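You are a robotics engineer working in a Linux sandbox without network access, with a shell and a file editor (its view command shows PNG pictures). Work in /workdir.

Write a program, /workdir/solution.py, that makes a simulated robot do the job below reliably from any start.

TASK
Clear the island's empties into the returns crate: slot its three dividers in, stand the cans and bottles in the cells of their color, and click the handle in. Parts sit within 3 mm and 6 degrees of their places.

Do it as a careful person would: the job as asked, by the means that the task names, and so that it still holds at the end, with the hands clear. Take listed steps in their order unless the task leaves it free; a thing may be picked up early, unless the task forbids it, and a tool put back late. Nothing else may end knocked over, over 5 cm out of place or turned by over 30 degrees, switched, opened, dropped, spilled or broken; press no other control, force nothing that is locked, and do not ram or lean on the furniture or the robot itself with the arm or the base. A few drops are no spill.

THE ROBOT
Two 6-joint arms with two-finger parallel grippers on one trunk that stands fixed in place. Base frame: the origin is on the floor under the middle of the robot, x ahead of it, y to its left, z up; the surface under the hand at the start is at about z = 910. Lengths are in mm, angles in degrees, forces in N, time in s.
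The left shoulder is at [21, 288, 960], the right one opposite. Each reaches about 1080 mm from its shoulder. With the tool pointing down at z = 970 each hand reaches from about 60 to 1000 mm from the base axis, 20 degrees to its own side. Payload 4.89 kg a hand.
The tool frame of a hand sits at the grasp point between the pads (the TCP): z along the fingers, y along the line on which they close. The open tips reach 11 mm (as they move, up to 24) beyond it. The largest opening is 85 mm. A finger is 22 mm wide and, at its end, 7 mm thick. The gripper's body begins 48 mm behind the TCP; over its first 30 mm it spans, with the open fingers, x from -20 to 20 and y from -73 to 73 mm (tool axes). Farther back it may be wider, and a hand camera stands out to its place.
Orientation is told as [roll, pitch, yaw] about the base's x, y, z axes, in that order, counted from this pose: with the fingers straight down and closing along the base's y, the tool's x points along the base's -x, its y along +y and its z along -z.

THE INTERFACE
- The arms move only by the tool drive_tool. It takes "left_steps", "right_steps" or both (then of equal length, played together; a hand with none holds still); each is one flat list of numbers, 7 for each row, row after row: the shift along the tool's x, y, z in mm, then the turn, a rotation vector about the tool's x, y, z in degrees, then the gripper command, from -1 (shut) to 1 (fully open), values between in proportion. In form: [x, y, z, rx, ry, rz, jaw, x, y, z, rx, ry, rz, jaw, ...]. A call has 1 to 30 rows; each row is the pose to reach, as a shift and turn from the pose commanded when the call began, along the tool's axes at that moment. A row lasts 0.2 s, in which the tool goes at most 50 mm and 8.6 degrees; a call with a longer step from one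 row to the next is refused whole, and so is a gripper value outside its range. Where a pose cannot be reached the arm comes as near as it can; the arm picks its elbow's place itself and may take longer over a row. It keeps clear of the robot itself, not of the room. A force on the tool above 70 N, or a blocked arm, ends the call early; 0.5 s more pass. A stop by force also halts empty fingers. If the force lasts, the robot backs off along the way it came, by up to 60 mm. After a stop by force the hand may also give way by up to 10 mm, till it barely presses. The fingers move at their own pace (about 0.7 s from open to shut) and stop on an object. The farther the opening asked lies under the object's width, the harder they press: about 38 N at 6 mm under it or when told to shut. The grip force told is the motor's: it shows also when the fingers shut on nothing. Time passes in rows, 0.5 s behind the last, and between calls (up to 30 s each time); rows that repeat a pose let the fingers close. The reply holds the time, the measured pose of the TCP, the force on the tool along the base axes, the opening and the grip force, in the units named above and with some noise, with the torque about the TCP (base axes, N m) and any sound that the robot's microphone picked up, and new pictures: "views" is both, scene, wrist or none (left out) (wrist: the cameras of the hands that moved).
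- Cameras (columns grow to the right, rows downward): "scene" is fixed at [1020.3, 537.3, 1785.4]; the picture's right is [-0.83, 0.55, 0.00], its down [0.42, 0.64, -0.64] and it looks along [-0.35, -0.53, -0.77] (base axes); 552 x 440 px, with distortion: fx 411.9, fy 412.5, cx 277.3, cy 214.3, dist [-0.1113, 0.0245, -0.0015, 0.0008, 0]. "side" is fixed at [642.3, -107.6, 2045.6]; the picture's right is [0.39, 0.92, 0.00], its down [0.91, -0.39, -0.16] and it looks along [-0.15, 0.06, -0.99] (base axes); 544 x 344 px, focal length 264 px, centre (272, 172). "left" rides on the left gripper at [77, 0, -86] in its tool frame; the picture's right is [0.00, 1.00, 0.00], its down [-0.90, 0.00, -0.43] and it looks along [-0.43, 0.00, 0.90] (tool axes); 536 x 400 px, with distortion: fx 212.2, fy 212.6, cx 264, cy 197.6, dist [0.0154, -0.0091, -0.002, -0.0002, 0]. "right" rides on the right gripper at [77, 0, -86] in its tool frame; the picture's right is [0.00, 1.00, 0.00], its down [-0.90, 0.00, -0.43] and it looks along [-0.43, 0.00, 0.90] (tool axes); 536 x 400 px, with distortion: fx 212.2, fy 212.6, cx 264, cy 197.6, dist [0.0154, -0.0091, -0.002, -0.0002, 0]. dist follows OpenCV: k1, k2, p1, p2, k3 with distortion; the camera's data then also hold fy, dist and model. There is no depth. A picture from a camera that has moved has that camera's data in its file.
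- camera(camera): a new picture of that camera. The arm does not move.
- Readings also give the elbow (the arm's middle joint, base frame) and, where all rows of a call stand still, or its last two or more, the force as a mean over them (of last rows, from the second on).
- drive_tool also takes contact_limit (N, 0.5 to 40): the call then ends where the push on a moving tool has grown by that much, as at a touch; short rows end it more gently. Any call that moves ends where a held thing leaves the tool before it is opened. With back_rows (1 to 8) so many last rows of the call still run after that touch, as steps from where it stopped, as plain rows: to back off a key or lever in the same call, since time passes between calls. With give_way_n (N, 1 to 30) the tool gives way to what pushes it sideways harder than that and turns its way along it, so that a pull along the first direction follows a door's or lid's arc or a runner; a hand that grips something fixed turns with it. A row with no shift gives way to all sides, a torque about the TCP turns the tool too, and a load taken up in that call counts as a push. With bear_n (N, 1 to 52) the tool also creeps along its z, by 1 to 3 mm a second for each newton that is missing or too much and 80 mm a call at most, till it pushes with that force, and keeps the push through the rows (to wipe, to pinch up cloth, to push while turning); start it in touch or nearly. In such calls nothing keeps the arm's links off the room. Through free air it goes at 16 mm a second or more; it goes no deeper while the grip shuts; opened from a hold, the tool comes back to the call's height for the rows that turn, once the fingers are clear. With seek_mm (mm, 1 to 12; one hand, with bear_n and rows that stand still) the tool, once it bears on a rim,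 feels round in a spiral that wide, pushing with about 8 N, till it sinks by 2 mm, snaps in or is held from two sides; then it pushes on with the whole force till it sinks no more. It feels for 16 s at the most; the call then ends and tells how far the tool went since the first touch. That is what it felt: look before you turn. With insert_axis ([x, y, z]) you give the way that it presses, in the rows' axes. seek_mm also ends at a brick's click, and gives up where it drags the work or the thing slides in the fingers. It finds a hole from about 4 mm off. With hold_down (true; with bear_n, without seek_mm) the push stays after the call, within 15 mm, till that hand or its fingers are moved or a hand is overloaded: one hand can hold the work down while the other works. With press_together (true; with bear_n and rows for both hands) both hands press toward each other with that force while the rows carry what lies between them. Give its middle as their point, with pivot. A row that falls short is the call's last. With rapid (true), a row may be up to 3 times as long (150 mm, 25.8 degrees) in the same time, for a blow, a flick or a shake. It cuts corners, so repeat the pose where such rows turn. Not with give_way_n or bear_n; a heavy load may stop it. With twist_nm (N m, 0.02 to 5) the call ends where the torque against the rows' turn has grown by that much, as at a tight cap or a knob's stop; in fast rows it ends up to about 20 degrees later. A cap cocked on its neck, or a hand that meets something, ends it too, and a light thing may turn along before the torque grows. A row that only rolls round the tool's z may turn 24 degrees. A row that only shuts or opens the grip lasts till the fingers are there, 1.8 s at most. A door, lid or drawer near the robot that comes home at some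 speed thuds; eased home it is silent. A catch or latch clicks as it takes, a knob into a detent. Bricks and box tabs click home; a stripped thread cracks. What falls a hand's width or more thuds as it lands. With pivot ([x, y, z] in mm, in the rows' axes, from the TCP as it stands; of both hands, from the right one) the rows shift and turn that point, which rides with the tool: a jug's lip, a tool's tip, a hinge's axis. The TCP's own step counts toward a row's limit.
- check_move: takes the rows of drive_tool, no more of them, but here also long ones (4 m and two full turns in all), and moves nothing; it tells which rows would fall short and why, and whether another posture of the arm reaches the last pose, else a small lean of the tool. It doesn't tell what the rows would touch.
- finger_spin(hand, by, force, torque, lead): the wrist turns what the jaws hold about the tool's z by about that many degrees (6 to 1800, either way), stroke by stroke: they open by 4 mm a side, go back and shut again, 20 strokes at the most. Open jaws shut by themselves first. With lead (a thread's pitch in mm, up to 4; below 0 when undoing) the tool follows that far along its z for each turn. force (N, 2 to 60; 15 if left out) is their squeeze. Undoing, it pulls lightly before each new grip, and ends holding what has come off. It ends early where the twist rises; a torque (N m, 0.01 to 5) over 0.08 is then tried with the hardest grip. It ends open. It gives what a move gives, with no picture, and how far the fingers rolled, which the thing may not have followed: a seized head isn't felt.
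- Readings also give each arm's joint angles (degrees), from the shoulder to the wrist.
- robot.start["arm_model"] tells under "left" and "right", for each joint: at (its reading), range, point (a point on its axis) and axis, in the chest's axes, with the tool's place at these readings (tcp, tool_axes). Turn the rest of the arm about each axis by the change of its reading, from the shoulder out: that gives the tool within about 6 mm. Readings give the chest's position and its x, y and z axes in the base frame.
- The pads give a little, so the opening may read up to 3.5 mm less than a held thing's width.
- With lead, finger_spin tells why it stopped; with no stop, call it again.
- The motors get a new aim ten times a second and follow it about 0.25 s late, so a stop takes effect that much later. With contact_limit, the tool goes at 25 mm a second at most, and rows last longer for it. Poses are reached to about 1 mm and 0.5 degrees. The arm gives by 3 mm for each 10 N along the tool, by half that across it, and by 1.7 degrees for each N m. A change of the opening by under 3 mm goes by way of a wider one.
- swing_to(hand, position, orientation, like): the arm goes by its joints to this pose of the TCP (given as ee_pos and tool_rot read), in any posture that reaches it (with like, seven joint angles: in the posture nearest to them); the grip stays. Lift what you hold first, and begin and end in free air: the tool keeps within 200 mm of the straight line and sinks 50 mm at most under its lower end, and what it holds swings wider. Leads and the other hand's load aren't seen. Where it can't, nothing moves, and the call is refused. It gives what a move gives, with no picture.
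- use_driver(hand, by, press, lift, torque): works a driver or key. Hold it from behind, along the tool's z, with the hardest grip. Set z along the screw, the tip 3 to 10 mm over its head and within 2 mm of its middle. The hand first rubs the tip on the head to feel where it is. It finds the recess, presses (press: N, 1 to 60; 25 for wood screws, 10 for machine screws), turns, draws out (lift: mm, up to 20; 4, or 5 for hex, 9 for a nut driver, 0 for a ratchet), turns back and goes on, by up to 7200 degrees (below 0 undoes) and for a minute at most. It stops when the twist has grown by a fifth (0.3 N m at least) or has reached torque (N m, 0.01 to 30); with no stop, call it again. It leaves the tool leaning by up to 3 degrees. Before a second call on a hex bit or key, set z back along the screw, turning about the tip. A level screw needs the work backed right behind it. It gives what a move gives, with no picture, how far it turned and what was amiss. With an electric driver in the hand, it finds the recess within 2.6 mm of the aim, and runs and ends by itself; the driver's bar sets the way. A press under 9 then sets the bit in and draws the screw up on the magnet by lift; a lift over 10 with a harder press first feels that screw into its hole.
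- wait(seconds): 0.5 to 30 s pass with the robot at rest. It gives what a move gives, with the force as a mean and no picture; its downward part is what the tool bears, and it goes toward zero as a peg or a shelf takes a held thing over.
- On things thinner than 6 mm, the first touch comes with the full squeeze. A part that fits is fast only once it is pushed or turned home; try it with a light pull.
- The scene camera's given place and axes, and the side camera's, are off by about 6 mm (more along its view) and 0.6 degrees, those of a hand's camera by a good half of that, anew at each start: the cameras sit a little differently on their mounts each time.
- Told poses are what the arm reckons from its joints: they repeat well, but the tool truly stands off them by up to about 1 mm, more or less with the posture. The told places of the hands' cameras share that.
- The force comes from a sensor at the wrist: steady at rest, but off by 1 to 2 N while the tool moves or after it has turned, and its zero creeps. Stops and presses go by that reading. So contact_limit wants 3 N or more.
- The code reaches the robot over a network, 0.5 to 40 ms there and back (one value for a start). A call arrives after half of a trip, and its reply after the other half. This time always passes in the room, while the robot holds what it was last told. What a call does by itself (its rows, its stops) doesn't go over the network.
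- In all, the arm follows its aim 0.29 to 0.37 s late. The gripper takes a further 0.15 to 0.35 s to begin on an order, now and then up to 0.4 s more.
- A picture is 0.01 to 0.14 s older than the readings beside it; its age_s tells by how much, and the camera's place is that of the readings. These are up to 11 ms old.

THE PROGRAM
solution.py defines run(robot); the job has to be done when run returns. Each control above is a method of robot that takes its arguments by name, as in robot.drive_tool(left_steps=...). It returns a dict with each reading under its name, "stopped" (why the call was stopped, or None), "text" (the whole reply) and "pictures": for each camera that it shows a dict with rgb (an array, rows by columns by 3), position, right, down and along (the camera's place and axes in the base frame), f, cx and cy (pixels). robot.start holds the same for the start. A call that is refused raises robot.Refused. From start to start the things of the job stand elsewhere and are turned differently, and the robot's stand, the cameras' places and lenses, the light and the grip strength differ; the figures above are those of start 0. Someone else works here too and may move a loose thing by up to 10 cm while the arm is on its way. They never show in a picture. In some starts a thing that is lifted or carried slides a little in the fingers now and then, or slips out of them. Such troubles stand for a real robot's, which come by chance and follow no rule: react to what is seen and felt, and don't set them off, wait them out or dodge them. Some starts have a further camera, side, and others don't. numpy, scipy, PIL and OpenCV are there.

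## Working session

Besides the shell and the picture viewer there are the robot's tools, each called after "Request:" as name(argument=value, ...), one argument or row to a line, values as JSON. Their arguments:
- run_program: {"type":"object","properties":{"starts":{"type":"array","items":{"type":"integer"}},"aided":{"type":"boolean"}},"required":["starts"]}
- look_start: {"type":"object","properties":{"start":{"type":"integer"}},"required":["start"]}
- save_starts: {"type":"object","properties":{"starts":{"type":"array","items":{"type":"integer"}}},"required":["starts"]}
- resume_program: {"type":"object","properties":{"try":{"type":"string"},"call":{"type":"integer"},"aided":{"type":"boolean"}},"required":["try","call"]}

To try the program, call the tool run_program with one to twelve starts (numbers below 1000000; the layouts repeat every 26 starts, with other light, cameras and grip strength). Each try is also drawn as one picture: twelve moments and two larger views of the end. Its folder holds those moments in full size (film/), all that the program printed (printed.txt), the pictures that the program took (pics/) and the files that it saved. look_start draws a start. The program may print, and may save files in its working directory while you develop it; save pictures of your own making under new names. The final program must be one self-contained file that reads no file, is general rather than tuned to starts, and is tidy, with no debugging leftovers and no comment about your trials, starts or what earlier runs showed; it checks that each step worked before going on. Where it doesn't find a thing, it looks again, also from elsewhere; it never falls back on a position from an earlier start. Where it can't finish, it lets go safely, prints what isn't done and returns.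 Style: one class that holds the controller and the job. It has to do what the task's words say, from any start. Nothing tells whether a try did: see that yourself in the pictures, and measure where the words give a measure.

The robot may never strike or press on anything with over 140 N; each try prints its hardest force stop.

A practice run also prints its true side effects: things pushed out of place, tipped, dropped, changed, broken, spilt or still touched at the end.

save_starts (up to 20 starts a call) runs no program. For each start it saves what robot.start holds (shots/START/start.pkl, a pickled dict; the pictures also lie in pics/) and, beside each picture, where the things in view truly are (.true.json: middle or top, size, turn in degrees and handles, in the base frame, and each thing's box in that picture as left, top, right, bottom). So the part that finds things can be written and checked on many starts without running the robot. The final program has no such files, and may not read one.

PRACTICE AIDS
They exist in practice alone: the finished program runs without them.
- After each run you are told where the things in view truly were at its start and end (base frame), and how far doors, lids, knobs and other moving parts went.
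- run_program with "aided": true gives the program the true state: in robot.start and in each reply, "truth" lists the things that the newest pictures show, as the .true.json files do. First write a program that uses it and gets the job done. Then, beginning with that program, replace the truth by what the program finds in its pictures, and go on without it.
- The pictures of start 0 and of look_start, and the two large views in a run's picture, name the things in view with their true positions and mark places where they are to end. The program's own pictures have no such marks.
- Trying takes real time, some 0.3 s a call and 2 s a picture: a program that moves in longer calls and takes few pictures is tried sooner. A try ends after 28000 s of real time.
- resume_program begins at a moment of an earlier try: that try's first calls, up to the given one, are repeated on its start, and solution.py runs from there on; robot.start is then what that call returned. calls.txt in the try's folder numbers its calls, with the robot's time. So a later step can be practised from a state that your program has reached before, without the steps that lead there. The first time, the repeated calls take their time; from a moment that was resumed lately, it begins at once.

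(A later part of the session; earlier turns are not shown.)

View /workdir/v/end029.png

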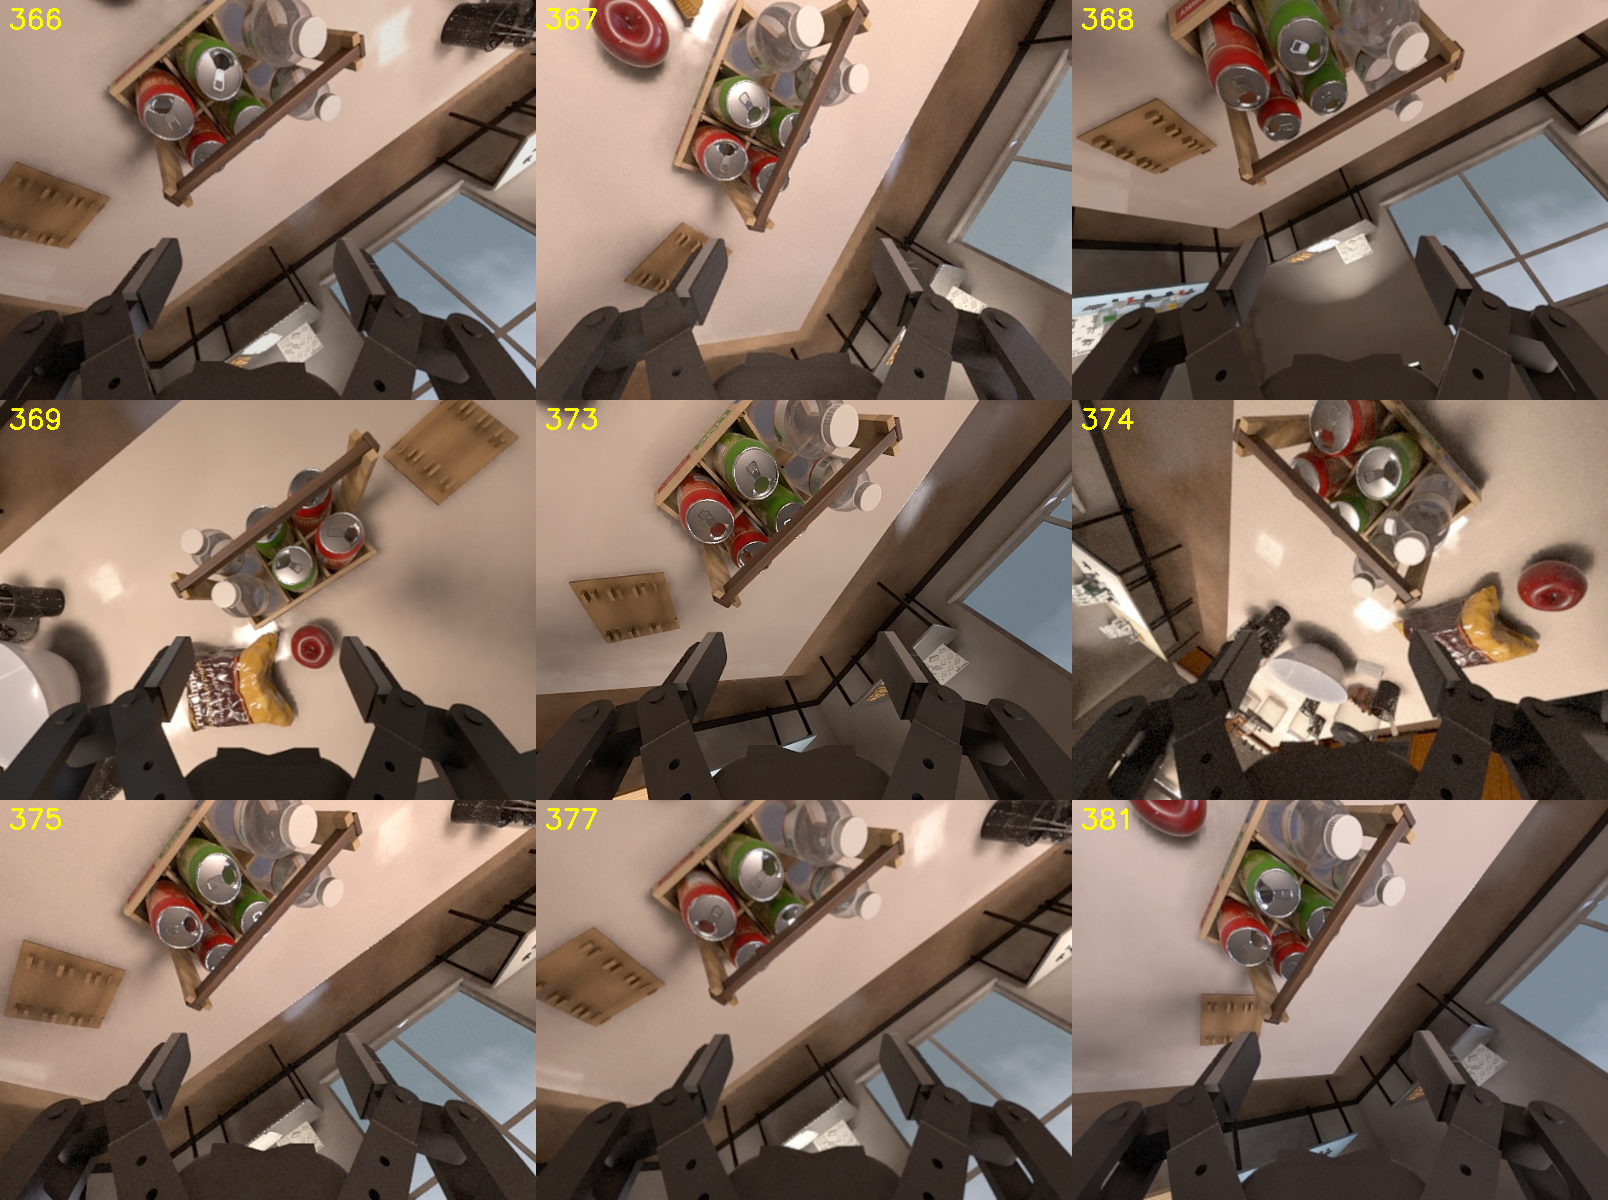

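View /workdir/runs/029_start383/film.png

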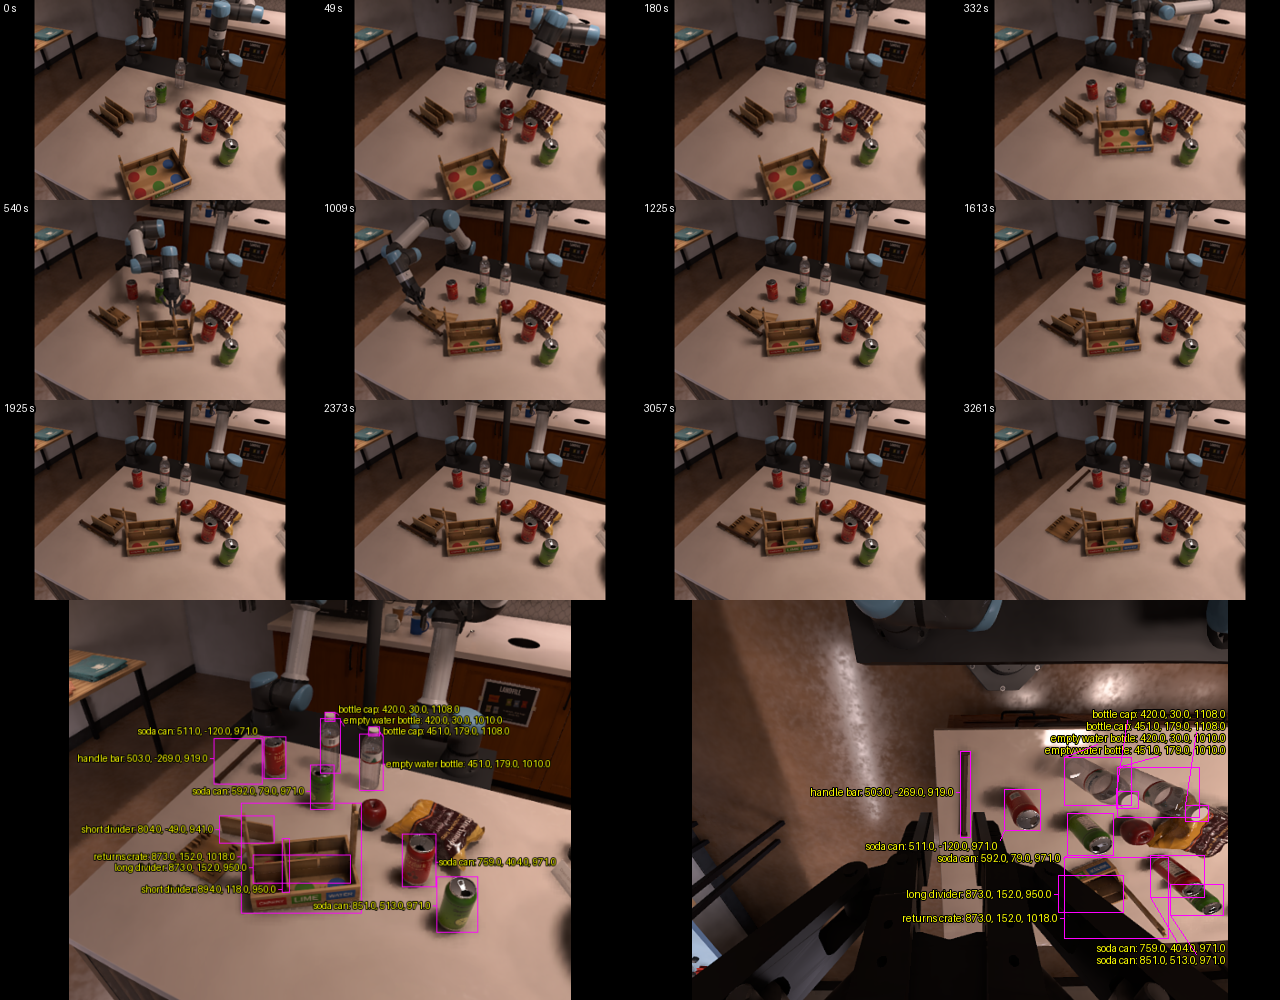

